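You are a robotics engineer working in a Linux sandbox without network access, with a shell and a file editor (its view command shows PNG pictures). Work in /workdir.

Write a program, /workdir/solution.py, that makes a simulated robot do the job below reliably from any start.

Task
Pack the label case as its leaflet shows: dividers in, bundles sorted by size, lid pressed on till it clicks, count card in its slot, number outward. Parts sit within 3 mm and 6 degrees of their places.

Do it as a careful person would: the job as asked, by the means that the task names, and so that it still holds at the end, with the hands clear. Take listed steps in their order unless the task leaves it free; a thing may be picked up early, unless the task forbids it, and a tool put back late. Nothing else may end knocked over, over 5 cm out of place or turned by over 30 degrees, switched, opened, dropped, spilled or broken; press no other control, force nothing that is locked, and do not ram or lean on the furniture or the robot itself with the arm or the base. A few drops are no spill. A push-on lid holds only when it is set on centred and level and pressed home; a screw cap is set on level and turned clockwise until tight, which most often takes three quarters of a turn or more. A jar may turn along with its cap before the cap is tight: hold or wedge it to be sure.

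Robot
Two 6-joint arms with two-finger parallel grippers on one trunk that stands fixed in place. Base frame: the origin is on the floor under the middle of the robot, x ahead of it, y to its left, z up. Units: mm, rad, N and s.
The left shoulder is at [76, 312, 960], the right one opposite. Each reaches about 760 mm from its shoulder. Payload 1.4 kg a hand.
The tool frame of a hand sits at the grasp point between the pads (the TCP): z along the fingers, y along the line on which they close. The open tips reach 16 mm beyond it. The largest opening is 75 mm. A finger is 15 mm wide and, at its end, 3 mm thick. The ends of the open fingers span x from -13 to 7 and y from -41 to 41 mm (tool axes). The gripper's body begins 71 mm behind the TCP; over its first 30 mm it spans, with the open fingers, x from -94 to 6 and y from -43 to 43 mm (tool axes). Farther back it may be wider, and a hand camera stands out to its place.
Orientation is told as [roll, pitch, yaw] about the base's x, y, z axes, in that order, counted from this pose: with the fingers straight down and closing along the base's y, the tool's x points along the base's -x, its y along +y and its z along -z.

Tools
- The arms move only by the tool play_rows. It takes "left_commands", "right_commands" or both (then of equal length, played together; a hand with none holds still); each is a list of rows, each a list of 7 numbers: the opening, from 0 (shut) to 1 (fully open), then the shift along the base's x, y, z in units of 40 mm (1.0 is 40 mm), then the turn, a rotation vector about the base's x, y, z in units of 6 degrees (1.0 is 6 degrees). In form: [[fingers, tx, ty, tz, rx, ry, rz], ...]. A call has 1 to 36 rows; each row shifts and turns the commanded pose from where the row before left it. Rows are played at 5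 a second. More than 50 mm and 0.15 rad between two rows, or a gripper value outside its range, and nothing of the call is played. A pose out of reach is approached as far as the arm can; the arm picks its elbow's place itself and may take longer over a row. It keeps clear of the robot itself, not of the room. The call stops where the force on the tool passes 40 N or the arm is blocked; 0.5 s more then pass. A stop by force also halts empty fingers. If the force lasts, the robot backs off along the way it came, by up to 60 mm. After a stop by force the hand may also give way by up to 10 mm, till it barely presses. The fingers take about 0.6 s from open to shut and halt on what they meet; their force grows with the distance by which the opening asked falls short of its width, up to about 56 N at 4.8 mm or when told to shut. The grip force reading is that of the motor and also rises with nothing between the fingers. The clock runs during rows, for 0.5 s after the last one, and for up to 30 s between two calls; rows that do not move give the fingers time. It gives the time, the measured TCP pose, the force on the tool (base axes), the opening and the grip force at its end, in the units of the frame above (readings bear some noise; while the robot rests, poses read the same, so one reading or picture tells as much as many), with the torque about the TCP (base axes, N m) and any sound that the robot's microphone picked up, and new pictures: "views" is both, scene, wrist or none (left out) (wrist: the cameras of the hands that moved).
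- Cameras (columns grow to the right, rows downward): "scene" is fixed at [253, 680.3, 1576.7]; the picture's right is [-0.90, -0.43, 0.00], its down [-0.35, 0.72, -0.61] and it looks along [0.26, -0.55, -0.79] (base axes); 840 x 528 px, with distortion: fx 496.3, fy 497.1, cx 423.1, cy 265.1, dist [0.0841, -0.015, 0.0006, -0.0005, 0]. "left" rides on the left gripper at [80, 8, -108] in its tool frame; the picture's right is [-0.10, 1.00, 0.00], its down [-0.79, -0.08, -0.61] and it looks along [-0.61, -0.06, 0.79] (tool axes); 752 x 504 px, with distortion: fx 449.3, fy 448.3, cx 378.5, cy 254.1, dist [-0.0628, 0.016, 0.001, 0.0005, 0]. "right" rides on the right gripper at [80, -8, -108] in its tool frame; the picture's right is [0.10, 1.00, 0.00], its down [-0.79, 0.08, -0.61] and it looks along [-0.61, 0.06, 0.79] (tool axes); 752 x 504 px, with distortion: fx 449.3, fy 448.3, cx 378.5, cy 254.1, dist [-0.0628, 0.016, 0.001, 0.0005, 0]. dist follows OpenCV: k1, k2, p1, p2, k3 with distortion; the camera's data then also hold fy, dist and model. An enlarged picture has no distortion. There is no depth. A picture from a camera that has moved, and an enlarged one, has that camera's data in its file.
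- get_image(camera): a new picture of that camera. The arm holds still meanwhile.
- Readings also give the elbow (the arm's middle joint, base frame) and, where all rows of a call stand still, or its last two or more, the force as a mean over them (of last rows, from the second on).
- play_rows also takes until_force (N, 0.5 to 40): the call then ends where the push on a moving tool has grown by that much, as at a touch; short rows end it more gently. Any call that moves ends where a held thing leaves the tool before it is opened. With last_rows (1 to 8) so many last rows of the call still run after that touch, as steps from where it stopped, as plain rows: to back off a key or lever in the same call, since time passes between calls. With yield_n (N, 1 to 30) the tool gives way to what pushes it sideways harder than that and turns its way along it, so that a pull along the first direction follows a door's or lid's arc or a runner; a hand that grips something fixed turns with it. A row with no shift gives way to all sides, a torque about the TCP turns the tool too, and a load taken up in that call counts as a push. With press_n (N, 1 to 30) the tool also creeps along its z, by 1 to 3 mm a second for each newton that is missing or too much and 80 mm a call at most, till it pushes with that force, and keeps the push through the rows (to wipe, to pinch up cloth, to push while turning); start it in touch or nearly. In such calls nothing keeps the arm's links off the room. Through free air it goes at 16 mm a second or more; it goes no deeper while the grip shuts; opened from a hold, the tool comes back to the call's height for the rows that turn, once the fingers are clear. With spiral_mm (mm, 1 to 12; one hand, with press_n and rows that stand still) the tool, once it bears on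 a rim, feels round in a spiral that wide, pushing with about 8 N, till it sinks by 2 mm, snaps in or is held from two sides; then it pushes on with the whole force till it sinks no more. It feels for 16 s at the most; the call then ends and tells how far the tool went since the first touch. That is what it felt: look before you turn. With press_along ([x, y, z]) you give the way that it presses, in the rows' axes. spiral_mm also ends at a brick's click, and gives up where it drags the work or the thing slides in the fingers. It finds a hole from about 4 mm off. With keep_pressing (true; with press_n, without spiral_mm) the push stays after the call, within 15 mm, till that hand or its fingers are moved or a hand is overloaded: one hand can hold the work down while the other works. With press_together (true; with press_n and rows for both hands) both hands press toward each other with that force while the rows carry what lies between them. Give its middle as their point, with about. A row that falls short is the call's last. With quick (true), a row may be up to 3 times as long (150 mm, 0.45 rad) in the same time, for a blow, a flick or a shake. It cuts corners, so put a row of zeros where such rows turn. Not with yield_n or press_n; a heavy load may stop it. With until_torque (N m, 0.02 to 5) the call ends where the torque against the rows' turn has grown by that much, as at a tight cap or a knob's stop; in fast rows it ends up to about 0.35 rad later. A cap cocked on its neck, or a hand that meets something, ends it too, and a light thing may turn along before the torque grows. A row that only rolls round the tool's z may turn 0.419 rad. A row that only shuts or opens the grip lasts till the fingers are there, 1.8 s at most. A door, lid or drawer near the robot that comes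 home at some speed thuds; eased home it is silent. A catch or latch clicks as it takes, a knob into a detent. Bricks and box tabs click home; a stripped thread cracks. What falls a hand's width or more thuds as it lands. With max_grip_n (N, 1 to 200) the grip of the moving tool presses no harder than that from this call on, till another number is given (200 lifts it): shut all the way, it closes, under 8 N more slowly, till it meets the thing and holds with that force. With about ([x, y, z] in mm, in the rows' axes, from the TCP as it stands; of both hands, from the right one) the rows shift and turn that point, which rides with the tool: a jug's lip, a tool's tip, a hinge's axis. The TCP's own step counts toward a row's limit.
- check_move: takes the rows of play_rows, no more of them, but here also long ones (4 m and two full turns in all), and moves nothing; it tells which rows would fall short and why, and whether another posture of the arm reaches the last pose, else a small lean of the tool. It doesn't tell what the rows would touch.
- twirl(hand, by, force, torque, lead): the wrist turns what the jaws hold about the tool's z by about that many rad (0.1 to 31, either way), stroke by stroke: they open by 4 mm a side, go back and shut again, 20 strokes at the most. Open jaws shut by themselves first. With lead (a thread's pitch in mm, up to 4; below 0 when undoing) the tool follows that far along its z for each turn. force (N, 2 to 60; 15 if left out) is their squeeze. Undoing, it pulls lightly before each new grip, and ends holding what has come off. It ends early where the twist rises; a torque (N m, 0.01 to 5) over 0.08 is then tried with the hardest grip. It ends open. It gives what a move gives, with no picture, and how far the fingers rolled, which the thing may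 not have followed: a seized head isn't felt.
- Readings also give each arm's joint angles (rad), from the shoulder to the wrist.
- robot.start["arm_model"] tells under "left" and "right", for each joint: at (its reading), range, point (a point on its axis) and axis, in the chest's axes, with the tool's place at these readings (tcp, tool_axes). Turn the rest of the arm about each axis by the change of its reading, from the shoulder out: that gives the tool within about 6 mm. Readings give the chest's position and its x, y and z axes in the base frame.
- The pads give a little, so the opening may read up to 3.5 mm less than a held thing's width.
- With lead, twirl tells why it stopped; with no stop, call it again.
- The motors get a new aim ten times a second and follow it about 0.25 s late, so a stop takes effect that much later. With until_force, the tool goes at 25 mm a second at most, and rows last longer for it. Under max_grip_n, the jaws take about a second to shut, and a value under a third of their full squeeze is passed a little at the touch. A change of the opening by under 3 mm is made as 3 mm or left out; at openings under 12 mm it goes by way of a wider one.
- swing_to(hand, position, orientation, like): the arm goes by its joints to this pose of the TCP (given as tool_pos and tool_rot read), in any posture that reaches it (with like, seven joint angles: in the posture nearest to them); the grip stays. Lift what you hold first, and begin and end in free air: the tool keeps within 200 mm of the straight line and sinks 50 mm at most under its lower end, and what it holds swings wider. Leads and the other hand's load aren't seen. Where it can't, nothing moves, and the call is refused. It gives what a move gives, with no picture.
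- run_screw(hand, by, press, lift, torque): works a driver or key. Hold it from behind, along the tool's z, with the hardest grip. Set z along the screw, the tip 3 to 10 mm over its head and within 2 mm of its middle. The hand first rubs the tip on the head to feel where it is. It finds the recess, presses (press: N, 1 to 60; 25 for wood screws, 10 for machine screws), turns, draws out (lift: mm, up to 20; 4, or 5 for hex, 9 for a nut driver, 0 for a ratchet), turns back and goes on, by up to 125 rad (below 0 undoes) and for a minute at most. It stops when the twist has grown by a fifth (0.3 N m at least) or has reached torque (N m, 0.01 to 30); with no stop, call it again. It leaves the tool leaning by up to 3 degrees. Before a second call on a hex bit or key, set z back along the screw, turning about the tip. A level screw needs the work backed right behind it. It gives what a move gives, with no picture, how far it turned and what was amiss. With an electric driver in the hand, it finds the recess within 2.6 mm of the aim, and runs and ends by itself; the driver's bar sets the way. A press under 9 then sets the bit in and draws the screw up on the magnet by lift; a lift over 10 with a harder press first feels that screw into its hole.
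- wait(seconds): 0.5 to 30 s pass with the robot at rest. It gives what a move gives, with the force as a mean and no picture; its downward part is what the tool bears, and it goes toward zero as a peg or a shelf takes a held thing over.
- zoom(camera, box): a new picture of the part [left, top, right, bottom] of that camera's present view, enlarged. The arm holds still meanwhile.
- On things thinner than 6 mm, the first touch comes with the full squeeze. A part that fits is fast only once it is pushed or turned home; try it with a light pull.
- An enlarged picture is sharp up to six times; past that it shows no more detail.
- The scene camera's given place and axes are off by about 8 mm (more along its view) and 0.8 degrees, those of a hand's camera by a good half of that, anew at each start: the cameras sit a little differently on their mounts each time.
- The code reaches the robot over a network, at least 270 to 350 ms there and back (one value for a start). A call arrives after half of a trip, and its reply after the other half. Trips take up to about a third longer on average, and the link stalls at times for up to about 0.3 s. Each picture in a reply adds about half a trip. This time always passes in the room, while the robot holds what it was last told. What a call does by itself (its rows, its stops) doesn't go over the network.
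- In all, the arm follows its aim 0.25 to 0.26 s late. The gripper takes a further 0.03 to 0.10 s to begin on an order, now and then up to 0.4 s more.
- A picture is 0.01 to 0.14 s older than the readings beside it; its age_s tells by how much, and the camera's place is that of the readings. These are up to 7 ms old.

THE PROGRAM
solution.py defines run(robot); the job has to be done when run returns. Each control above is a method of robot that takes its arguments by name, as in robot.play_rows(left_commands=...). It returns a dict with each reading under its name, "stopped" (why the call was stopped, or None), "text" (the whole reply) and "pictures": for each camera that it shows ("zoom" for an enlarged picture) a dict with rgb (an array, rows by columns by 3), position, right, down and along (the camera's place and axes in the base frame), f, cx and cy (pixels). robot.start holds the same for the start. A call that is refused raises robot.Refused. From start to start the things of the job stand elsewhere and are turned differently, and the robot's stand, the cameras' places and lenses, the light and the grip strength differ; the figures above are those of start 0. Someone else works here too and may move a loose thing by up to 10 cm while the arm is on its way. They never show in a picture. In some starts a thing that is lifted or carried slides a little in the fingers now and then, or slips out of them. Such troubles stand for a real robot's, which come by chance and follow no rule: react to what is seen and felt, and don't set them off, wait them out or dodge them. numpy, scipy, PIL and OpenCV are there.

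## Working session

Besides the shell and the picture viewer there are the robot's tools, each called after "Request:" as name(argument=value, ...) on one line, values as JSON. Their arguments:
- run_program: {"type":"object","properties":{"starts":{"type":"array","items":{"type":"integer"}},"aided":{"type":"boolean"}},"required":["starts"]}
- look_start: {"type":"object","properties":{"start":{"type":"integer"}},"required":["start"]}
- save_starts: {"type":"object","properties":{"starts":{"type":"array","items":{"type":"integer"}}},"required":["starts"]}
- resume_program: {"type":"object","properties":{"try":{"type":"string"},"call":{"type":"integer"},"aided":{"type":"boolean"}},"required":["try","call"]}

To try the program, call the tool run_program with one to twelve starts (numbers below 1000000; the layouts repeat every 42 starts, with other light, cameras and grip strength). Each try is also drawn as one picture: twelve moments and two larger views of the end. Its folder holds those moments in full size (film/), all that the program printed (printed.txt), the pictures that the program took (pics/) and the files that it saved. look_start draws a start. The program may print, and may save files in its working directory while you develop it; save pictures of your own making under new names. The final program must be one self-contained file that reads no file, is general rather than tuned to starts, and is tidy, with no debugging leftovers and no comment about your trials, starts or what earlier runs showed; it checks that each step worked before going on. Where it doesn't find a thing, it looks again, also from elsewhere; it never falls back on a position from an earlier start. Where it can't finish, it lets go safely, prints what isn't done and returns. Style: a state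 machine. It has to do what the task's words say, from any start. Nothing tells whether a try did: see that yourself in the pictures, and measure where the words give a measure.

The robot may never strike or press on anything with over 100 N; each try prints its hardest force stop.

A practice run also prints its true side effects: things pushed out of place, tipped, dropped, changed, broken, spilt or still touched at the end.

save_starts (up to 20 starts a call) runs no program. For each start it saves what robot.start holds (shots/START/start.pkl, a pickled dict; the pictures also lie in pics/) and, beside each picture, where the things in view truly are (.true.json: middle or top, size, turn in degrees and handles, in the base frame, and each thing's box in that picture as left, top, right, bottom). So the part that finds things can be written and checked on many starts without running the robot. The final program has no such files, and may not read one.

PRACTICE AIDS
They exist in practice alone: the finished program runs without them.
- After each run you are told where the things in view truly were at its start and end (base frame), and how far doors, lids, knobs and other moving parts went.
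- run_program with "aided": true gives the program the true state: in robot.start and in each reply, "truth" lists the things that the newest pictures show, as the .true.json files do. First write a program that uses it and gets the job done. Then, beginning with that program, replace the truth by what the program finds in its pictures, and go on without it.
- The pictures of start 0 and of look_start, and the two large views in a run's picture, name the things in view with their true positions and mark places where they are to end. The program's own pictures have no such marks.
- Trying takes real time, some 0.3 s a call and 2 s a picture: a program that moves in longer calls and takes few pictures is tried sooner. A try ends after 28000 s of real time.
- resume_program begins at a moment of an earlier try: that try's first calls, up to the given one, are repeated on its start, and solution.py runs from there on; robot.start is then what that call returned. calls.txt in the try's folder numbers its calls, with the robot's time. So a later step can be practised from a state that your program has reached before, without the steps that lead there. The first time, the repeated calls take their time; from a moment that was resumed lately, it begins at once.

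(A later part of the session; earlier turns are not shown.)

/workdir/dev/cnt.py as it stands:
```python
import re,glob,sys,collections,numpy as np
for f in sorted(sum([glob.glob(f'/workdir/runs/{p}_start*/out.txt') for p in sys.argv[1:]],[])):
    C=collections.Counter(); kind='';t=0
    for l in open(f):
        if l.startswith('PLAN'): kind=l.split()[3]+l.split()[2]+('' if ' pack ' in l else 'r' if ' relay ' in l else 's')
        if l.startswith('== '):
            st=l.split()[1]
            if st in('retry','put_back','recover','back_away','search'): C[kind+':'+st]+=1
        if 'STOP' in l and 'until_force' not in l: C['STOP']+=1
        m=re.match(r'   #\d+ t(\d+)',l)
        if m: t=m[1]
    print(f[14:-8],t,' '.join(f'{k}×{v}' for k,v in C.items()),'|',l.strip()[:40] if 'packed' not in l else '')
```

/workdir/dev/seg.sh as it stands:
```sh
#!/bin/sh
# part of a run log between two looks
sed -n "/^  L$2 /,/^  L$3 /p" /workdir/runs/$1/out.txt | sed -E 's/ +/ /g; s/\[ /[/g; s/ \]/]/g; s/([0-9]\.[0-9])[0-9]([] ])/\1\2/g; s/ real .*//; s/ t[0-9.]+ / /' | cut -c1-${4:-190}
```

```bash
cd /workdir/dev && cp packer.py good_033.py && python cnt.py 033 | head -60 && wc -l packer.py && cat live.sh build.sh && cat ../solution.py | head -50
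```

```text
033_start383 827 :search×6 lid0s:search×1 divider1:retry×1 | 
033_start390 1027 :search×6 xxl5r:search×1 card12:retry×4 | 
033_start400 579 :search×7 | 
033_start402 778 :search×7 xxxl9:back_away×2 STOP×1 | 
033_start407 761 :search×7 | 
033_start408 847 :search×6 | 
033_start410 776 :search×6 | 
033_start412 793 :search×6 lid11:search×1 | 
033_start415 797 :search×7 divider1:back_away×1 | 
033_start417 757 :search×6 | 
033_start418 797 :search×6 divider1:back_away×2 | 
033_start423 766 :search×6 xxl6r:search×1 | 
1793 packer.py
#!/bin/sh
# builds, and freezes a copy for the next batch
sh /workdir/dev/build.sh; mkdir -p /workdir/dev/live; cp /workdir/dev/packer.py /workdir/dev/wrap.py /workdir/dev/live/
cat > /workdir/solution.py <<'F'
import sys,os,importlib.util
os.environ.setdefault('OMP_NUM_THREADS','1'); os.environ.setdefault('OPENBLAS_NUM_THREADS','1'); sys.path.insert(0,'/workdir/dev')
for n in('packer','wrap'):
    s=importlib.util.spec_from_file_location(n,f'/workdir/dev/live/{n}.py'); m=sys.modules[n]=importlib.util.module_from_spec(s); s.loader.exec_module(m)
def run(robot): m.run_logged(robot)
F
#!/bin/sh
cat /workdir/dev/src/*.py > /workdir/dev/packer.py
import sys,os,importlib.util
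os.environ.setdefault('OMP_NUM_THREADS','1'); os.environ.setdefault('OPENBLAS_NUM_THREADS','1'); sys.path.insert(0,'/workdir/dev')
for n in('packer','wrap'):
    s=importlib.util.spec_from_file_location(n,f'/workdir/dev/live/{n}.py'); m=sys.modules[n]=importlib.util.module_from_spec(s); s.loader.exec_module(m)
def run(robot): m.run_logged(robot)
```

```bash
cd /workdir/dev && ls /workdir /workdir/runs 2>/dev/null | head -30; cat ev.sh; sh ev.sh 033_start390 160 | head -60; echo; sh ev.sh 033_start402 160 | head -40
```

```text
/workdir:
dev
pics
runs
shots
solution.py
start0

/workdir/runs:
002_start1
005_start2
005_start41
006_start12
006_start2
007_start1
008_start1
008_start3
009_start14
009_start3
009_start4
009_start5
010_start0
011_start0
011_start1
012_start1
012_start3
013_start1
013_start3
014_start1
014_start3
#!/bin/sh
# unusual events of a run
awk '/^  L[0-9]/{l=$1} /^== (retry|search|recover|back_away|finish|inspect|tamp|put_back)|False [01]\.|again .* None|STOP|heard|Stopped|Error|again .* True .*moved/{print l,$0} /^PLAN/{if($3==s)print l,$0; s=$3}' /workdir/runs/$1/out.txt | grep -v 'again .* True' | sed -E 's/ +/ /g; s/\[ /[/g; s/([0-9])\.[0-9]*([] ,])/\1\2/g; s/real [0-9]+ cpu [0-9]+//; s/moved.*ERR/ERR/; s/ target.*//; s/stopped in row//; s/F \[[^]]*\]//' | cut -c1-${2:-125} | uniq -f1
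L7 == search #18 
L7 PLAN step 0 lid at [-119 47 12] left w 56 gap 7 slide cost -31 grip [0 -24 0] skew 0
L9 PLAN step 0 case at [-0 0 0] left w 3 gap 7 slide cost 3 grip [0 -42 0] skew 0
L11 PLAN step 0 divider at [-33 245 13] left w 2 gap 7 pack cost 13 grip [0 -36 0] skew 20
L25 PLAN step 1 divider at [-33 245 13] left w 2 gap 7 pack cost 11 grip [0 -30 0] skew 20
L62 again xxl False 0.04/139 at [-51 -232 12 ] [-0 0 57] ERR [-25 -53 -0 ]
L62 == search #217 
L63 PLAN step 5 xxl at [-25 -179 12] right w 27 gap 7 relay cost 7 grip [0 -42 0] skew 0
L68 PLAN step 5 xxl at [-207 -224 12] left w 27 gap 7 pack cost 2 grip [0 -39 0] skew 0
L80 PLAN step 6 xxl at [-192 254 14] left w 44 gap 7 relay cost 8 grip [0 -60 90] skew 0
L85 PLAN step 6 xxl at [-197 258 12] left w 27 gap 7 pack cost 3 grip [0 -39 180] skew 0
L135 == inspect #441 
L142 #468 t831 l n15 g0 d [0 0 0] w 55 53  {'press_n': 26, 'press_along': [0, 0, -1]} EXTRA {'heard': 'snap'}
L145 PLAN step 12 card at [-88 245 20] left w 2 gap 7 pack cost 4 grip [0 15 0] skew 11
L153 == retry #511 
L157 == retry #524 
L161 == retry #537 
L167 == retry #554 
L177 == inspect #593 
L178 == finish #595 

L1 again lid False 0.07/198 at [-127 -78 12 ] [-0 -0 0] ERR [-0 -78 0]
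L7 == search #18 
L7 PLAN step 0 divider at [-33 245 13] left w 2 gap 7 pack cost 0 grip [0 -18 180] skew 0
L32 again xl False 0.06/105 at [-201 174 12 ] [0 0 -140] ERR [-4 5 0 ]
L33 PLAN step 3 xl at [-196 169 12] left w 27 gap 7 pack cost 0 grip [0 0 0] skew 0
L70 PLAN step 6 xxl at [-178 226 12] left w 27 gap 7 pack cost 2 grip [0 -15 0] skew 0
L102 == back_away #311 
L102 #313 t540 r n18 g75 d [-54 -10 87] w 75 0  STOP  6 (right hand): the arm was blocked (arm near the robot's body); the commanded pose is now the measured on
L102 == back_away #313 
L103 PLAN step 9 xxxl at [-255 127 12] right w 27 gap 7 pack cost 2 grip [0 -33 0] skew 0
L116 PLAN step 10 xxxl at [-78 -234 12] right w 27 gap 7 pack cost 1 grip [0 0 180] skew 0
L124 == inspect #384 
L125 again divider False 0.00/49 at [-0 76 17 ] [0 0 -0] ERR [-0 -0 0 ]
L134 #417 t712 l n15 g0 d [0 0 0] w 55 54  {'press_n': 26, 'press_along': [0, 0, -1]} EXTRA {'heard': 'snap', 'stops so far': 1}
L140 == inspect #445 
L141 == finish #448 
```

```bash
cd /workdir/dev && cat src/70_packer.py
```

```text
# ------------------------------------------------------------------------------ state machine

SURVEY_SPOTS = dict(left=[(-15, 190), (-110, 290), (-240, 250), (-235, 70)],
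                    right=[(-40, -130), (-90, -280), (-240, -265), (-235, -80)])
GRIP_FORCE = dict.fromkeys(SIZES, 35) | dict(divider=200, card=200, lid=200, case=200)
LIGHT_GRIP, TIGHTENED_GRIP, PRESS_FORCE = 9, 45, 26
PECKS = [(0, 0, 0), (-1.5, 0, 0), (1.5, 0, 0), (0, -1.2, 0), (0, 1.2, 0), (-3, 0, 0), (3, 0, 0)]
# From this height above its place, a thing is past all that it could land on.
HOME_FROM = dict.fromkeys(SIZES, 9.0) | dict(divider=7.5, card=5.0, lid=4.0)
SHAKE = np.diff([(r * np.cos(a), r * np.sin(a), 0, 0, 0, 0) for a, r in enumerate([0] + [2.5] * 7 + [4] * 7 + [0])], axis=0)
OVERVIEW = 0.25 * X - Z
TRIES_PER_STEP, LID_STEP = 14, len(STEPS) - 2


class Unfinished(Exception):
    """The job can't be carried on."""


class Slipped(Exception):
    """What the hand held has left it."""


class Blocked(Exception):
    """The arm was stopped on its way, or the case is not where it should be."""


class Packer:
    """Each state is a method that returns the next state."""

    def __init__(self, robot):
        self.robot, self.place = robot, Workplace()
        self.arms = [Arm(robot, "left"), Arm(robot, "right")]
        self.arm = self.step = self.plan = self.taken_from = None
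        self.packed, self.tries, self.pecks = [None] * len(STEPS), [0] * len(STEPS), 0
        self.unsurveyed = [([arm], spot) for arm in self.arms[::-1] for spot in SURVEY_SPOTS[arm.side]]
        self.index, self.chores = None, []
        self.parked, self.shunned = set(), []

    def run(self):
        state = self.locate
        try:
            while state:
                try:
                    state = state()
                except Slipped:
                    state = self.recover
                except Blocked:
                    state = self.retry if self.place.held else self.back_away
        except (Unfinished, self.robot.Refused) as trouble:
            print("Stopped:", trouble)
        self.finish()

    # States.

    def locate(self):
        """Finds the station roughly; if no camera shows it, the hands move apart and the cameras look again."""
        pictures = self.robot.start["pictures"]
        for _ in range(3):
            for view in [View(pictures["scene"])] + [arm.view_of(pictures[arm.side]) for arm in self.arms]:
                view.pose = pose(-BOARD_HEIGHT * Z) @ view.pose
                found = find_case(view, "station")
                if found:
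                    for arm in self.arms:
                        arm.stand = inverse(pose(BOARD_HEIGHT * Z) @ found[0]) @ arm.foot
                    self.place.robot.pose = self.arms[0].robot_frame
                    return self.survey
            for arm in self.arms:
                arm.move(pose((25, 60 * arm.outward, 0)) @ arm.tool)
            pictures = {name: self.robot.get_image(camera=name)["pictures"][name] for name in pictures}
        raise Unfinished("the case is not to be seen")

    def survey(self):
        arms, spot = self.unsurveyed.pop(0)
        self.take_stock(spot, arms)
        return self.choose

    def choose(self):
        """Plans the next move towards the first step that isn't done, after any chore that comes before it."""
        index = (self.packed + [None]).index(None)
        if self.unsurveyed:
            return self.survey
        if self.place.unread():
            return self.identify
        if self.place.lost:
            return self.search
        if index != self.index:
            self.index = index
            self.chores = self.slides() * (not 0 < index <= LID_STEP) + [self.inspect] * (index in (LID_STEP, len(STEPS)))
        if self.chores:
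            return self.chores.pop(0)
        if index == len(STEPS):
            return None
        self.step, self.tries[index] = STEPS[index], self.tries[index] + 1
        if self.tries[index] > TRIES_PER_STEP:
            raise Unfinished(f"too many tries at the {self.step.kind}")
        loose = self.loose(self.step.kind)
        loose = [t for t in loose if self.place.in_case(t)] or loose
        for relays, limit in ((0, FAIR_COST), (12, 3 * FAIR_COST), (36, np.inf)):
            plans = [self.planner(t).transfer(t, self.step, relays) for t in loose]
            self.plan = min(plans, key=lambda plan: plan.cost, default=None)
            if self.plan and self.plan.cost < limit:
                return self.approach
        self.chores, self.unsurveyed = self.slides(), [(self.arms, t.middle[:2]) for t in loose]
        self.place.lost.append((self.step.kind, self.step.goal[:2, 3]))
        self.tries[index] += 1
        return self.search

    def make_way(self):
        lid = next(iter(self.loose("lid")), None)
        planner = self.planner(lid)
        return self.undertake(planner.lid_aside(lid)) if lid and planner.stretch(self.place.case.pose) > 25 else self.choose

    def fetch_case(self):
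        planner = self.planner(self.place.case)
        return self.undertake(planner.case_nearer()) if planner.stretch(self.place.case.pose) > 5 else self.choose

    def present_slot(self):
        place, card = self.place, next(iter(self.loose("card")), None)
        if not card or self.planner(card).transfer(card, STEPS[-1], 0).cost < 3.5:
            return self.choose
        return self.undertake(self.planner(place.case, card, *place.contents()).case_for_card(self.packed[-2], card))

    def return_case(self):
        if self.case_within(22, 0.2):
            return self.choose
        return self.undertake(self.planner(self.place.case, *self.place.contents()).case_home(self.packed[-2]))

    def search(self):
        """Looks where a thing was lost, and then farther and farther off while it is missing."""
        (kind, last), sight = self.place.lost.pop(), OVERVIEW + 0.4 * Y * (sum(self.tries) % 3 - 1)
        for spot in sorted(sum(SURVEY_SPOTS.values(), [last]), key=lambda other: length(other - last)):
            if self.place.lacks(kind):
                self.take_stock(spot, self.arms, sight, kind)
        return self.choose

    def identify(self):
        """A bundle that lies on its side is looked at aslant, to tell its size and which way to roll it."""
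        place, thing = self.place, self.place.unread()[0]
        for sight in (thing.pose[:3, 2] - Z, -thing.pose[:3, 2] - Z):
            if not thing.print_seen and self.face(thing.middle, self.arms, sight, 230):
                view = self.observe()
                if thing.kind == UNKNOWN:
                    place.things.remove(thing)
                    place.add_patches(view)
                    if place.taken(thing.pose) or place.find_again(view, thing) is False:
                        break
                    place.things.append(thing)
                place.find_again(view, thing)
        thing.print_seen = True
        return self.choose

    def approach(self):
        plan, thing, place = self.plan, self.plan.thing, self.place
        planned = thing.pose
        self.travel(plan.arm, backed_off(planned @ plan.approach, 30), plan.width + 2 * plan.gap)
        view = self.observe()
        if thing is not place.case and not thing.packed and place.find_again(view, thing) is False:
            place.lose(thing, thing.middle)
            return self.search
        change = difference(thing.pose, planned)
        unchanged = length(change[:3]) < 6 and length(change[3:]) < 0.15 and not place.add_patches(view)
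        return self.grasp if unchanged else self.choose

    def grasp(self):
        plan, thing, arm, place = self.plan, self.plan.thing, self.arm, self.place
        thin, skew = thing.kind in PLATES, length(difference(plan.grip, plan.approach)[3:])
        by_edges, askew, wedged = thin and plan.width > 10, thin and skew > 0.15, thin and skew > 0.25
        tool = backed_off(thing.pose @ plan.approach, 3 * wedged)
        if not (self.reach(backed_off(tool, 22), 2.5) and self.reach(tool, 1.5, until_force=15)):
            return self.missed
        arm.set_fingers(0, max_grip_n=LIGHT_GRIP if by_edges or askew else GRIP_FORCE[thing.kind])
        if not max(plan.width - 4, 0.5) < arm.width < plan.width + 2.5 + 8 * skew:
            arm.set_fingers(max(arm.width, plan.width) + 2 * plan.gap)
            return self.missed
        if plan.deed == "slide":
            return self.slide
        off = difference(inverse(arm.tool) @ thing.pose, inverse(plan.approach)) * (1, 0, 1, 0, 1, 0)
        place.held, place.as_gripped, self.taken_from = thing, nudged(inverse(plan.grip if thin else plan.approach), off), thing.pose
        place.in_hand, self.pecks, arm.clicked = place.as_gripped, 0, False
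        arm.move(backed_off(arm.tool, 18), pace=4 if askew else 6)
        if wedged:
            arm.move(pose(20 * Z) @ arm.tool, pace=4)
            self.doubt_board()
        if askew and not by_edges:
            arm.set_fingers(0, max_grip_n=TIGHTENED_GRIP)
        return self.carry

    def missed(self):
        """Shuns a grip that failed. The lid is sought anew, as its long edges match even when it has been moved lengthwise."""
        thing = self.plan.thing
        self.shunned.append(thing.pose @ self.plan.approach)
        if thing in self.loose("lid"):
            self.place.lose(thing, thing.middle)
        return self.back_away

    def slide(self):
        arm, thing, place = self.arm, self.plan.thing, self.place
        start = arm.tool
        self.reach(self.plan.target @ inverse(thing.pose) @ start, 2.5)
        change = levelled(arm.tool @ inverse(start))
        self.let_go()
        self.doubt_board()
        if thing is place.case or thing.packed:
            place.move_case(change @ place.case.pose, start[:3, 3])
        else:
            thing.pose = change @ thing.pose
        self.take_stock(thing.middle[:2], [arm])
        return self.choose

    def carry(self):
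        place, plan = self.place, self.plan
        self.check_held()
        if plan.deed != "put back" and not self.feasible():
            return self.put_back
        self.travel(self.arm, self.aim(32 * Z))
        view = self.observe()
        if plan.deed == "pack":
            return self.insert if place.held_seen else self.put_back
        crowded = plan.deed == "relay" and any(length(t.middle - plan.target[:3, 3]) < 60 for t in place.add_patches(view))
        return self.put_back if crowded else self.insert if place.held.kind in PLATES else self.set_down

    def set_down(self):
        self.steer(6 * Z, 4.0)
        self.lower(0 * Z)
        return self.release

    def insert(self):
        kind, lean = self.step.kind, (self.plan.target @ self.plan.grip)[:3, 2] * (1, 1, 0)
        peck = levelled(self.plan.target)[:3, :3] @ PECKS[self.pecks % len(PECKS)] - lean
        if kind in SIZES:
            aside = np.sign(np.diff(BUNDLE_Y[kind])[0]) * 2.0 * Y
            stages = [(30 * Z + aside, 1.3), (21 * Z + aside, 3.0), (17 * Z + peck, 0.9)]
        else:
            stages = dict(divider=[(17 * Z + peck, 0.9)], card=[(15 * Z + peck, 0.8)], lid=[(28 * Z, 2.0), (15 * Z + peck, 1.0)])[kind]
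        for offset, tolerance in stages:
            self.steer(offset, tolerance)
        height = self.release_height()
        if height + self.lower(height * Z + peck) > max(height + 1.5, HOME_FROM[kind]):
            return self.retry
        return self.press if kind == "lid" else self.release

    def retry(self):
        if self.lid_home():
            return self.press
        self.pecks += 1
        spent = self.pecks > len(PECKS) * (self.plan.deed == "pack" or self.place.held.kind in PLATES)
        if spent and self.plan.deed == "put back":
            self.touch_down()
            return self.release
        self.arm.move(pose(15 * Z) @ self.arm.tool, pace=6)
        if spent:
            return self.put_back
        if self.plan.deed == "pack" and not self.place.case_seen and self.face(self.place.case.middle, [self.arm]):
            self.observe()
        return self.carry

    def put_back(self):
        self.shunned.append(self.aim(0 * Z))
        target = self.planner().refuge(self.plan, self.step, self.taken_from)
        self.plan, self.pecks = self.plan._replace(deed="put back", target=target), 0
        return self.carry

    def press(self):
        self.arm.play(np.zeros((15, 6)), press_n=PRESS_FORCE, press_along=[0, 0, -1])
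        self.arm.play(np.zeros((12, 6)), press_n=1, press_along=[0, 0, -1])
        self.arm.command = self.arm.reading
        return self.release if self.lid_home() else self.retry

    def release(self):
        thing = self.place.held
        self.let_go()
        if self.plan.deed == "pack":
            thing.pose = self.place.case.pose @ self.step.goal
        else:
            thing.pose = settled(thing, thing.pose, self.place.level_under(thing))
        return self.verify

    def verify(self):
        thing, step = self.plan.thing, self.step if self.plan.deed == "pack" else None
        if self.examine(thing, step, None if thing.kind in PLATES else self.observe()) is False:
            self.place.lose(thing, thing.middle)
            return self.search
        if step and self.seated(thing, step):
            thing.packed, self.packed[self.index] = True, thing
            thing.pose = thing.pose if thing.kind in SIZES else self.place.case.pose @ step.goal
        return self.choose

    def inspect(self):
        """Looks over all that is packed and uncovered; what has come out of place is to be done again."""
        if self.face(self.place.case.middle, self.arms):
            view, covered = self.observe(), LID_STEP if self.packed[LID_STEP] else 0
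            for index, thing in list(enumerate(self.packed))[covered:]:
                if thing and (self.examine(thing, STEPS[index], view) is False or not self.seated(thing, STEPS[index])):
                    thing.packed, self.packed[index] = False, None
        return self.choose

    def back_away(self):
        spot = self.arm.tool[:2, 3]
        self.arm.move(backed_off(self.arm.tool, 30), pace=8)
        self.unsurveyed.append(([self.arm], spot))
        return self.choose

    def recover(self):
        thing, self.place.held = self.place.held, None
        self.arm.move(backed_off(self.arm.tool, 30), pace=8)
        self.place.lose(thing, self.arm.tool[:3, 3])
        return self.search

    def finish(self):
        if self.place.held:
            self.touch_down()
            self.let_go()
        for arm in self.arms * bool(self.arm):
            self.park(arm)
        left = [step.kind for step, thing in zip(STEPS, self.packed) if thing is None]
        left += ["putting the case back"] * (not self.case_within(45, 0.45))
        print("Not done: " + ", ".join(left) if left else "The case is packed.")

    # Actions that the states share.

    def planner(self, *without):
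        return Planner(self.place, self.arms, (self.place.held, *without), self.shunned)

    def loose(self, kind):
        return [t for t in self.place.things if t.kind == kind and not t.packed]

    def slides(self):
        """The chores that get the case to where the step needs it, each a few times over in case it is interrupted."""
        chores = ([self.make_way, self.fetch_case], [self.present_slot], [self.return_case])[max(self.index - LID_STEP, 0)]
        return [chore for chore in chores for _ in range(3)]

    def undertake(self, plan):
        self.plan, change = plan, difference(plan.target, plan.thing.pose)
        worthwhile = length(change[:3]) > 12 or length(change[3:]) > 0.1
        return self.approach if worthwhile and np.isfinite(plan.cost) else self.choose

    def feasible(self):
        """Whether the hand can reach the target and has room there, with the thing lying in it as it does."""
        tool, points = self.aim(15 * Z), hand_points(round(self.plan.width))
        return not self.arm.falls_short(tool) and self.planner().relief.room(tool[None], points)[0] > 0

    def case_within(self, distance, angle):
        away = difference(self.place.case.pose, pose())
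        return length(away[:3]) < distance and length(away[3:]) < angle

    def lid_home(self):
        return self.arm.clicked and self.place.held.kind == "lid"

    def doubt_board(self):
        for arm in self.arms:
            arm.doubt_stand()

    def observe(self):
        self.check_held()
        return self.place.observe(self.arm)

    def check_held(self):
        if self.place.held and self.arm.width < max(self.plan.width - 5, 0.4):
            raise Slipped

    def park(self, arm):
        if arm not in self.parked:
            aside = arm.robot_frame @ pose((290, 520 * arm.outward, 960)) @ FINGERS_DOWN
            arm.opening = WIDE_OPEN
            arm.move(*self.planner().path(arm, aside), pace=48)
            self.parked.add(arm)

    def travel(self, arm, tool, opening=WIDE_OPEN):
        for other in self.arms:
            if other is not arm:
                self.park(other)
        self.arm, arm.opening = arm, 0 if self.place.held else min(opening, WIDE_OPEN)
        self.parked.discard(arm)
        for _ in range(4):
            if arm.move(*self.planner().path(arm, tool), pace=32 if self.place.held else 48):
                return
            self.check_held()
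            if not arm.stretched:
                break
        raise Blocked

    def face(self, spot, arms, sight=OVERVIEW, distance=290):
        """Takes a hand camera to where it shows a spot; whether there is such a place."""
        found = self.planner().viewpoint(arms, spot, sight, distance)
        if found:
            self.travel(*found)
        return bool(found)

    def take_stock(self, spot, arms, sight=OVERVIEW, sought=None):
        if self.face((*spot, 10), arms, sight):
            self.place.take_stock(self.observe(), sought)

    def examine(self, thing, step, view):
        """Finds a thing again in a view, and from closer ones until it shows, seated if a step is given."""
        found = view and self.place.find_again(view, thing)
        across = thing.pose[:3, 1] * np.sign(thing.pose[:3, 1] @ (X - self.arm.outward * Y))
        for sight in (across - Z, X - Z, OVERVIEW):
            if found and (not step or self.seated(thing, step)):
                break
            if self.face(thing.middle, [self.arm], sight, 210):
                found = self.place.find_again(self.observe(), thing)
        return found

    def reach(self, tool, tolerance, **options):
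        """Moves the tool to a pose, by its readings; whether it got there."""
        for _ in range(4):
            if length(difference(tool, self.arm.tool)[:3]) < tolerance:
                return True
            if not self.arm.move(tool, pace=6, **options) and not self.arm.stretched:
                return False
        return length(difference(tool, self.arm.tool)[:3]) < 2 * tolerance

    def touch_down(self):
        self.arm.move(pose((BENCH - self.arm.tool[2, 3]) * Z) @ self.arm.tool, pace=2.5, until_force=12)

    def let_go(self):
        self.arm.set_fingers(max(self.plan.width + 5, 13))
        self.place.held = None
        self.arm.move(backed_off(self.arm.tool, 15), pace=6)
        self.arm.move(backed_off(self.arm.tool, 35), pace=18)

    def target(self):
        return self.place.case.pose @ self.plan.target if self.plan.deed == "pack" else self.plan.target

    def aim(self, offset):
        """The tool pose that has the held thing at its target plus an offset."""
        return pose(self.place.case.pose[:3, :3] @ offset) @ self.target() @ inverse(self.place.in_hand)

    def steer(self, offset, tolerance):
        """Brings the held thing to its target plus an offset, by sight; whether it got there."""
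        held = self.place.held
        corners = CORNERS[CORNERS[:, 2] < 0] * held.half
        for _ in range(5):
            astray = length((self.aim(offset) - self.arm.tool)[:2, 3]) > 20
            if astray or not self.feasible() or self.plan.deed == "pack" and not self.place.case_seen:
                raise Blocked
            self.arm.move(self.aim(offset), pace=4, touching=True)
            if self.arm.lag[2] > 5.5 or self.lid_home():
                raise Blocked
            self.arm.learn_lag()
            self.observe()
            miss = apply(held.pose, corners) - apply(self.aim(offset) @ self.place.in_hand, corners)
            if np.abs(miss[:, :2]).max() < tolerance and abs(miss[:, 2].mean()) < 2.5:
                return True
        return False

    def lower(self, offset):
        """Lowers the held thing in short steps towards its target plus an offset, shaking it once if it catches.

        Returns how far above that it stops.
        """
        arm, goal, shakes = self.arm, self.aim(offset), [SHAKE] * (self.place.held.kind not in SIZES)
        for _ in range(14):
            above, lag = arm.tool[2, 3] - goal[2, 3], arm.lag[2]
            if lag > 4 and above > 5 and shakes:
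                arm.play(shakes.pop())
            elif lag > 4 or above < 0.7:
                break
            else:
                arm.move(pose((above - lag - np.clip(above, 1, 3)) * Z) @ goal, touching=True)
            self.check_held()
        self.observe()
        return above

    def release_height(self):
        """The least height above its place at which the fingers can open without touching anything."""
        heights = np.linspace(0, RELEASE_HEIGHT[self.step.kind], 12)[2:]
        tools = pose(heights[:, None] * Z) @ self.aim(0 * Z)
        room = self.planner().relief.room(tools, hand_points(max(self.plan.width + 5, 13)))
        return min(heights[room >= 2], default=heights[-1])

    def seated(self, thing, step):
        misses = difference(thing.pose, self.place.case.pose @ step.goal @ thing.twins())
        play = (4.8, 4.8, 3.2) if thing.kind in PLATES else 3.2
        return length(misses[0, :3] / play) < 1 and length(misses[:, 3:]).min() < 0.11


def run(robot):
    Packer(robot).run()
```

```bash
cd /workdir/dev && cat s2.sh; sh s2.sh 033_start390 145 178 190 | head -120
```

```text
#!/bin/sh
sh /workdir/dev/seg.sh $1 $2 $3 400 | sed -E 's/ case \[[^]]*\] [-0-9.]+//; s/; the commanded.*//; s/stopped in row//; s/the force on the tool passed its limit//; s/\(the readings[^)]*\)//' | cut -c1-${4:-200}
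 L145 #485 tool [-186.6 46.6 150.9] lag 0.4 b0.66/312 c0.80/370
== choose #485
== present_slot #485
== choose #485
== present_slot #485
== choose #485
PLAN step 12 card at [-88. 245. 20.] left w 2.0 gap 7.0 pack cost 4.2 grip [0. 15. 0.] skew 11 target [-51. -116. 24.] [0. 0. 90.]
== approach #485
 #486 l n26 g16 d [98.1 195.8 -76.0] w 16.0 0.0 F [4.8, 0.4, -0.1] 
 L146 #487 tool [-96. 249.1 74.3] lag 1.1 b0.58/630 c0.52/93
 again card True 0.69/45 at [-87.6 245. 20.] [0. 0. 90.] moved [0. 0. 0.] [0. 0. 0.] ERR [1. 0. 0.]
== grasp #487
 #488 l n2 g16 d [2.7 0.0 -8.9] w 16.0 0.1 F [-6.4, -1.0, 0.9] 
 #489 l n4 g16 d [4.3 -0.0 -21.6] w 16.0 0.1 F [-6.9, -0.8, 0.2] {'until_force': 15} 
 #490 l n1 g16 d [0.2 -0.0 -0.2] w 16.0 0.2 F [-6.7, -1.4, 1.0] {'until_force': 15} 
 #491 l n2 g0 d [0. 0. 0.] w 2.6 12.4 F [-7.0, -1.0, 1.3] {'max_grip_n': 9} 
 #492 l n5 g0 d [-5.4 0.0 17.9] w 1.9 9.8 F [4.8, -0.1, -8.4] 
 #493 l n2 g0 d [0. 0. 0.] w 1.0 52.5 F [7.7, 1.9, -7.1] {'max_grip_n': 45} 
== carry #493
 #494 l n16 g0 d [-88.9 -315.5 30.7] w 1.0 53.3 F [-6.5, 2.2, 0.0] 
 L147 #495 tool [-180.8 -77.2 92.9] lag 1.8 b1.00/86 c0.87/137 h0.90/30 h0.90/30 off [7.3 -3.7 45.2] [-2.4 -1.5 -0.8] slide [0.0 0.1 0.8] -0.1 ERR [2.6 -1.7 -0.8]
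== insert #495
 #496 l n8 g0 d [-5.2 2.5 -27.9] w 1.0 53.5 F [3.7, -2.0, -0.7] 
 L148 #497 tool [-183.4 -74.2 64.4] lag 0.8 b1.00/71 c0.72/144 h1.00/30 h1.00/30 off [1.1 1.8 16.6] [-0.3 -0.8 -0.1] slide [0.0 0.0 0.8] -0.1 ERR [2.7 -2.8 -1.4]
 #498 l n1 g0 d [0.9 -1.9 -0.6] w 1.0 53.4 F [-3.4, 1.7, 0.8] 
 L149 #499 tool [-182.7 -76.2 64.1] lag 0.6 b1.00/69 c0.77/130 h1.00/30 h1.00/30 off [5.1 0.1 16.3] [0.1 -0.1 0.0] slide [0.0 0.0 0.8] -0.1 ERR [3.1 -3.6 -0.7]
 #500 l n1 g0 d [-3.7 0.5 -0.7] w 1.0 53.1 F [3.0, -0.8, -1.3] 
 L150 #501 tool [-185.8 -76.5 60.9] lag -0.9 b1.00/65 c0.76/135 h0.57/30 h0.53/30 off [1.9 0.2 13.0] [0.1 -0.0 -0.0] slide [0.1 0.0 0.8] -0.1 ERR [3. -4. -0.9]
 #502 l n1 g0 d [-0.5 -0.2 1.] w 1.0 52.8 F [1.3, -1.4, 0.0] 
 L151 #503 tool [-185.9 -76.7 60.9] lag -1.4 b1.00/65 c0.74/138 h0.57/30 h0.53/30 off [2.0 0.2 13.1] [0.1 -0.0 -0.0] slide [0.1 0.0 0.8] -0.1 ERR [2.9 -4.2 -0.9]
 #504 l n1 g0 d [-0.3 0.0 0.4] w 1.0 53.5 F [2.0, -0.7, 0.6] 
 L152 #505 tool [-185.9 -76.9 61.7] lag -0.8 b1.00/65 c0.75/136 h0.43/30 h0.53/30 off [1.9 0.0 13.8] [0.1 -0.0 -0.0] slide [0.0 0.1 0.8] -0.1 ERR [2.9 -4.4 -1.1]
 #506 l n1 g0 d [-0.3 0.0 -3.0] w 1.0 52.7 F [1.5, -0.9, 0.3] 
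 #507 l n1 g0 d [-0.0 0.0 -3.0] w 1.0 52.7 F [-1.6, 0.9, 0.7] 
 #508 l n1 g0 d [-0.0 0.0 -3.0] w 1.0 52.9 F [1.5, 0.6, 4.7] 
 #509 l n1 g0 d [-0.0 0.0 -3.0] w 1.0 53.2 F [1.5, 0.4, 7.4] 
 #510 l n15 g0 d [-0. -0. 0.] w 1.0 53.1 F [-2.6, 1.3, 5.1] 
 L153 #511 tool [-186.4 -79.2 57.6] lag 6.4 b1.00/64 c0.79/135 h0.62/29 h0.62/29 off [1.7 -3.1 9.8] [-1.1 -0.3 -0.1] slide [0.0 0.0 0.8] -0.1 ERR [2.5 -3.2 -1.2]
== retry #511
 #512 l n4 g0 d [1.6 -2.5 21.3] w 1.0 53.0 F [-6.1, 2.7, -0.3] 
== carry #512
 #513 l n4 g0 d [-2.0 2.4 7.3] w 1.0 52.6 F [1.9, -0.3, -0.4] 
 L154 #514 tool [-187.8 -76.8 77.6] lag -1.0 b1.00/76 c0.96/137 h0.70/30 h0.77/31 off [-0.1 -0.2 29.8] [-0.4 0.1 0.3] slide [0.0 0.0 0.8] -0.1 ERR [2.9 -3.5 -1.2]
== insert #514
 #515 l n4 g0 d [0.3 -1.4 -15.8] w 1.0 52.8 F [-1.8, 2.4, 0.0] 
 L155 #516 tool [-187.5 -77.8 65.3] lag 1.7 b1.00/68 c0.79/127 h0.60/30 h0.63/30 off [0.2 -0.8 17.5] [-0.0 -0.0 0.1] slide [0.0 0.0 0.8] -0.1 ERR [3.3 -4.3 -0.5]
 #517 l n1 g0 d [-0.3 -0.2 -0.8] w 1.0 52.9 F [-0.1, 0.1, 0.7] 
 L156 #518 tool [-187.6 -77.7 64.1] lag 1.0 b1.00/68 c0.81/142 h0.77/30 h0.77/30 off [0.2 -0.8 16.3] [-0.0 -0.1 0.1] slide [0.0 0.0 0.8] -0.1 ERR [3.2 -4.3 -0.7]
 #519 l n1 g0 d [0.2 0.0 -2.9] w 1.0 52.9 F [-1.3, 0.7, 0.4] 
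 #520 l n1 g0 d [-0.0 0.0 -3.0] w 1.0 53.1 F [2.9, -1.8, -0.3] 
 #521 l n1 g0 d [-0.0 0.0 -2.9] w 1.0 52.9 F [2.5, -0.4, 3.9] 
 #522 l n1 g0 d [-0.0 0.0 -2.9] w 1.0 53.4 F [-0.2, 1.3, 4.9] 
 #523 l n15 g0 d [-0. -0. 0.] w 1.0 53.3 F [-2.8, 0.3, 3.8] 
 L157 #524 tool [-188.7 -82.4 56.3] lag 4.9 b1.00/59 c0.65/150 h0.72/29 h0.72/29 off [-0.8 -6.5 8.5] [-1.4 0.1 -0.3] slide [0.0 0.0 0.8] -0.1 ERR [3. -3.6 -1.4]
== retry #524
 #525 l n4 g0 d [-0.1 -4.3 19.8] w 1.0 52.8 F [5.4, -3.7, -0.6] 
== carry #525
 #526 l n4 g0 d [0.5 6.2 8.4] w 1.0 53.2 F [-0.6, -0.1, 0.1] 
 L158 #527 tool [-188.5 -78.3 79.1] lag -0.5 b1.00/77 c0.77/141 h1.00/30 h0.97/31 off [-1.3 -2.7 31.2] [-0.1 0.2 -0.3] slide [0.0 0.0 0.8] -0.1 ERR [3.1 -2.8 0.3]
== insert #527
 #528 l n5 g0 d [1.8 3.2 -16.8] w 1.0 53.0 F [-5.0, 1.3, 0.1] 
 L159 #529 tool [-185.9 -73.9 63.5] lag 0.5 b1.00/68 c0.98/131 h0.47/30 h0.53/30 off [1.6 1.5 15.6] [-0.0 -0.2 0.0] slide [0.0 0.0 0.8] -0.1 ERR [3. -2.5 -0.3]
 #530 l n1 g0 d [-0.6 -0.2 -0.1] w 1.0 52.8 F [-4.2, 2.3, -1.1] 
 L160 #531 tool [-186.5 -73.8 62.7] lag 0.3 b1.00/68 c0.99/131 h0.57/30 h0.60/30 off [0.9 1.9 14.8] [-0.0 -0.1 0.0] slide [0.0 0.0 0.8] -0.1 ERR [3.4 -2.4 -0.1]
 #532 l n1 g0 d [-0.1 -0.3 -2.9] w 1.0 53.1 F [-0.1, 0.2, 0.4] 
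 #533 l n1 g0 d [-0.0 0.0 -2.9] w 1.0 53.6 F [-1.5, 0.1, 0.7] 
 #534 l n1 g0 d [-0.0 0.0 -2.9] w 1.0 53.2 F [0.2, 1.2, 3.6] 
 #535 l n1 g0 d [-0.0 0.0 -2.9] w 1.0 52.3 F [0.8, 0.3, 6.9] 
 #536 l n15 g0 d [-0. -0. 0.] w 1.0 53.0 F [-5.2, 3.6, 6.5] 
 L161 #537 tool [-185.7 -76.0 57.5] lag 6.7 b1.00/61 c0.96/134 h0.60/30 h0.53/30 off [2.2 0.2 9.7] [-1.2 -0.3 0.1] slide [0.0 0.0 0.8] -0.1 ERR [3.2 -3. -2.2]
== retry #537
 #538 l n4 g0 d [0.6 -2.4 21.6] w 1.0 52.7 F [3.5, -1.6, -0.8] 
== carry #538
 #539 l n4 g0 d [-2.0 -0.8 7.8] w 1.0 53.0 F [4.2, -2.0, -0.6] 
 L162 #540 tool [-187.3 -77.5 79.8] lag 0.2 b1.00/80 c0.90/144 h0.57/30 h0.73/30 off [0.0 -0.2 31.9] [-0.0 0.1 0.0] slide [0.0 0.0 0.8] -0.1 ERR [3.4 -4. -1.]
== insert #540
 #541 l n5 g0 d [1.4 -0.2 -16.7] w 1.0 52.3 F [-4.8, 2.9, 0.7] 
 L163 #542 tool [-186.4 -77.7 63.7] lag 0.6 b1.00/68 c0.78/133 h0.53/30 h0.53/30 off [0.9 -0.7 15.8] [-0.1 0.2 0.] slide [0.0 0.0 0.8] -0.1 ERR [3.3 -3.3 -1.1]
 #543 l n1 g0 d [0.2 0.7 -0.3] w 1.0 53.1 F [5.5, -3.8, -1.6] 
 L164 #544 tool [-186.5 -77.4 60.4] lag -1.7 b1.00/67 c0.78/134 h0.53/30 h0.53/30 off [0.9 -0.7 12.6] [-0.3 -0.0 -0.0] slide [0.0 0.0 0.8] -0.1 ERR [3.3 -3.1 -0.4]
 #545 l n1 g0 d [0.4 0.4 0.7] w 1.0 53.4 F [0.5, -1.1, -1.3] 
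 L165 #546 tool [-185.8 -76.9 61.8] lag -0.8 b1.00/65 c0.76/136 h0.53/30 h0.53/30 off [1.5 -1.0 13.9] [-0.3 -0.0 -0.0] slide [0.0 0.0 0.8] -0.1 ERR [3. -2.6 -0.]
 #547 l n1 g0 d [0.4 1.0 0.1] w 1.0 52.8 F [0.1, -0.3, -1.0] 
 L166 #548 tool [-185.5 -76.2 62.2] lag -0.4 b1.00/66 c0.76/136 h0.53/30 h0.53/30 off [1.8 0.1 14.3] [0.1 -0.1 0.1] slide [0.1 0.1 0.8] -0.1 ERR [3.3 -2.7 -0.6]
 #549 l n1 g0 d [-0.0 -0.6 -2.9] w 1.0 53.0 F [-0.9, 1.2, 0.7] 
 #550 l n1 g0 d [-0.0 0.0 -3.0] w 1.0 52.9 F [-0.4, -0.1, 0.9] 
 #551 l n1 g0 d [-0.0 0.0 -3.0] w 1.0 52.9 F [-0.2, 1.2, 3.0] 
 #552 l n1 g0 d [-0.0 0.0 -3.0] w 1.0 53.0 F [0.8, 1.2, 5.6] 
 #553 l n15 g0 d [-0. -0. 0.] w 1.0 53.3 F [-3.5, 2.4, 4.7] 
 L167 #554 tool [-184.4 -77.7 57.6] lag 6.6 b1.00/64 c0.92/143 h0.78/23 h0.78/23 off [3.3 -0.9 9.8] [-0.8 -0.1 0.1] slide [0.0 0.1 0.8] -0.1 ERR [2.5 -3.6 -1.2]
== retry #554
 #555 l n4 g0 d [1.1 -1.9 21.5] w 1.0 52.7 F [-4.5, 1.5, -1.2] 
== carry #555
 #556 l n4 g0 d [-3.5 0.5 7.7] w 1.0 53.0 F [5.2, -1.9, -1.3] 
 L168 #557 tool [-186.5 -77.3 79.0] lag -0.1 b1.00/78 c0.91/131 h0.47/30 h0.50/30 off [0.8 0.2 31.1] [-0.3 0.0 0.0] slide [0.0 0.1 0.8] -0.1 ERR [3.2 -3.9 -0.8]
== insert #557
 #558 l n5 g0 d [-1.2 0.2 -16.3] w 1.0 53.2 F [-1.0, 0.2, 0.2] 
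 L169 #559 tool [-187.4 -77.8 65.8] lag 2.0 b1.00/72 c0.86/151 h0.87/30 h0.77/30 off [0.2 -0.0 18.0] [-0.0 -0.2 -0.0] slide [0.0 0.1 0.8] -0.1 ERR [3.5 -4.3 -1.]
 #560 l n1 g0 d [-0.5 0.0 -1.0] w 1.0 52.9 F [-5.5, 3.4, 0.8] 
 L170 #561 tool [-187.9 -77.5 64.0] lag 1.0 b1.00/68 c0.80/146 h0.97/30 h1.00/30 off [-0.3 0.2 16.2] [-0.0 -0.2 -0.1] slide [0.0 0.0 0.8] -0.1 ERR [3. -4. -0.8]
 #562 l n1 g0 d [0.3 0.0 -0.2] w 1.0 53.0 F [-1.4, 0.8, 0.1] 
 L171 #563 tool [-187.9 -77.5 64.0] lag 0.9 b1.00/68 c0.80/158 h0.97/30 h1.00/30 off [-0.3 0.1 16.2] [-0.0 -0.2 -0.1] slide [0.0 0.0 0.8] -0.1 ERR [3. -4. -0.8]
 #564 l n1 g0 d [-0.0 0.1 -0.3] w 1.0 53.1 F [-0.8, 0.4, -0.1] 
 L172 #565 tool [-187.9 -77.5 64.0] lag 0.9 b1.00/68 c0.81/156 h0.97/30 h0.97/30 off [-0.3 0.0 16.2] [-0.0 -0.2 -0.1] slide [0.0 0.0 0.8] -0.1 ERR [3. -4.1 -0.7]
 #566 l n1 g0 d [-0.0 0.1 -0.3] w 1.0 52.6 F [-0.7, 0.9, 0.3] 
 L173 #567 tool [-187.8 -77.6 63.7] lag 0.6 b1.00/68 c0.83/156 h0.97/30 h1.00/30 off [-0.2 -0.1 15.9] [-0.0 -0.3 -0.1] slide [0.0 0.0 0.8] -0.1 ERR [3.1 -4.1 -1.1]
 #568 l n1 g0 d [-0.1 0.2 -2.9] w 1.0 53.6 F [1.3, -1.0, 0.3] 
 #569 l n1 g0 d [-0.0 0.0 -3.0] w 1.0 53.1 F [2.3, -1.0, -0.4] 
 #570 l n1 g0 d [-0.0 0.0 -3.0] w 1.0 53.0 F [-0.3, 0.2, 0.5] 
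 #571 l n1 g0 d [-0.0 0.0 -2.9] w 1.0 53.2 F [0.4, 0.4, -0.3] 
 #572 l n1 g0 d [-0.0 0.0 -3.0] w 1.0 52.8 F [0.1, 0.8, 0.6] 
 #573 l n1 g0 d [-0.0 0. -0.9] w 1.0 52.9 F [-1.8, -0.5, -0.2] 
 L174 #574 tool [-188.2 -77.0 48.3] lag 0.9 b1.00/56 c0.69/181 h0.84/25 h0.83/23 off [-0.7 0.0 0.4] [-0.0 -0.2 -0.1] slide [0.0 0.0 0.8] -0.1 ERR [3.7 -3.6 -0.5]
== release #574
 #575 l n2 g13 d [0. 0. 0.] w 13.1 0.1 F [-2.7, 0.9, 0.7] 
 #576 l n3 g13 d [0.8 0.0 15.1] w 13.1 0.1 F [6.1, -4.1, -1.2] 
 #577 l n2 g13 d [1.1 -0.1 33.2] w 13.1 0.0 F [1.3, -0.7, -0.7] 
== verify #577
 #578 l n16 g75 d [-28.9 4.4 3.1] w 74.9 0.1 F [1.2, -1.4, -0.6] 
 L175 #579 tool [-210.8 -73.2 98.5] lag -0.8 b1.00/113 c0.92/270
```

```bash
cd /workdir/dev && sh s2.sh 033_start402 99 104 220 | head -40; grep -c "wait" /workdir/runs/033_*/calls.txt
```

```text
 L99 #296 tool [-2.4 -66.5 53.0] lag -0.8 b1.00/56 c0.85/579 h0.91/121 h0.90/121 off [-0.4 0.8 15.7] [0.1 -0.0 -0.0] slide [-0.6 0.0 0.3] -0.2 ERR [0.5 0.6 -0.2]
 #297 r n1 g0 d [0.4 -0.4 -3.0] w 27.0 31.2 F [3.8, 2.8, -0.6] 
 #298 r n1 g0 d [-0.0 0.0 -3.0] w 27.0 31.1 F [0.5, 0.1, 0.8] 
 #299 r n1 g0 d [-0.0 0.0 -2.5] w 27.0 31.0 F [2.0, 1.1, 0.2] 
 L100 #300 tool [-2.1 -66.4 45.8] lag 0.1 b1.00/51 c0.91/626 h0.88/102 h0.88/102 off [-0.3 1. 8.5] [0.1 0.0 -0.0] slide [-0.5 0.0 0.3] -0.2 ERR [0.7 0.7 -0.5]
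== release #300
 #301 r n2 g33 d [0. 0. 0.] w 33.1 0.2 F [-0.2, -0.5, -0.3] 
 #302 r n3 g33 d [-0.2 0.2 15.4] w 33.1 0.0 F [0.2, -0.4, -0.9] 
 #303 r n2 g33 d [-0.2 -0.2 33.2] w 33.1 0.0 F [-0.2, 0.5, -1.2] 
== verify #303
 L101 #304 tool [-4.0 -67.4 91.5] lag -1.2 b1.00/100 c0.83/532
 again xxxl True 0.86/83 at [-1.6 -66.8 15.9] [-0. -0. -0.] moved [-0.8 0.9 -0.0] [-0. -0. -0.1] ERR [-0.1 0.2 -0.]
== choose #304
PLAN step 9 xxxl at [-255. 128. 12.] right w 27.8 gap 7.0 pack cost 1.8 grip [0. -18. 0.] skew 0 target [0. -97. 16.] [0. 0. 0.]
== approach #304
 #305 r n26 g42 d [-250.8 185.4 -27.5] w 42.0 0.0 F [-0.4, 0.4, 0.7] 
 L102 #306 tool [-252.5 126.1 65.8] lag 1.5 b0.78/37 c0.00/0
 again xxxl True 0.87/165 at [-255.5 127.5 11.9] [0. -0. 114.] moved [-0.4 -0.2 -0.0] [0.1 0.2 -0.4] ERR [0. 0.6 -0.]
== grasp #306
 #307 r n2 g42 d [-1.0 -0.9 -8.7] w 42.0 0.0 F [0.4, 0.8, 1.8] 
 #308 r n4 g42 d [-0.3 0.1 -22.3] w 42.0 0.1 F [0.5, 0.6, 1.4] {'until_force': 15} 
 #309 r n2 g42 d [-1.3 -2.2 -9.4] w 42.0 0.0 F [1.2, 0.2, 2.4] {'until_force': 15} 
 #310 r n2 g42 d [-1.3 -2.1 -9.4] w 42.0 0.0 F [0.7, -0.1, 1.9] {'until_force': 15} 
 #311 r n2 g42 d [-1.3 -2.1 -9.3] w 42.0 0.0 F [1.4, -0.1, 2.9] {'until_force': 15} 
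== missed #311
== back_away #311
 #312 r n4 g42 d [0.2 -0.4 30.0] w 42.0 0.0 F [0.0, 0.0, -0.8] 
== choose #312
== survey #312
 #313 r n18 g75 d [-54.3 -10.8 87.6] w 75.1 0.0 F [0.3, 0.3, 0.7] STOP  6 (right hand): the arm was blocked (arm near the robot's body)
== back_away #313
 #314 r n4 g75 d [1.8 -0.1 29.9] w 75.1 0.0 F [0.8, 0.6, 0.0] EXTRA {'stops so far': 1}
== choose #314
== survey #314
 #315 r n16 g75 d [-57.4 -13.5 35.3] w 75.1 0.0 F [1.6, 2.1, -0.7] EXTRA {'stops so far': 1}
 L103 #316 tool [-270.2 111.8 119.4] lag -0.3 b0.79/188 c0.00/0
== choose #316
PLAN step 9 xxxl at [-255. 127. 12.] right w 27.8 gap 7.0 pack cost 2.2 grip [0. -33. 0.] skew 0 target [0. -97. 16.] [0. 0. 0.]
== approach #316
 #317 r n8 g42 d [16.3 10.4 -58.1] w 42.0 0.1 F [-0.1, 1.5, -0.8] EXTRA {'stops so far': 1}
/workdir/runs/033_start383/calls.txt:0
/workdir/runs/033_start390/calls.txt:3
/workdir/runs/033_start400/calls.txt:0
/workdir/runs/033_start402/calls.txt:1
/workdir/runs/033_start407/calls.txt:0
/workdir/runs/033_start408/calls.txt:0
/workdir/runs/033_start410/calls.txt:0
/workdir/runs/033_start412/calls.txt:0
/workdir/runs/033_start415/calls.txt:0
/workdir/runs/033_start417/calls.txt:1
/workdir/runs/033_start418/calls.txt:0
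/workdir/runs/033_start423/calls.txt:0
```

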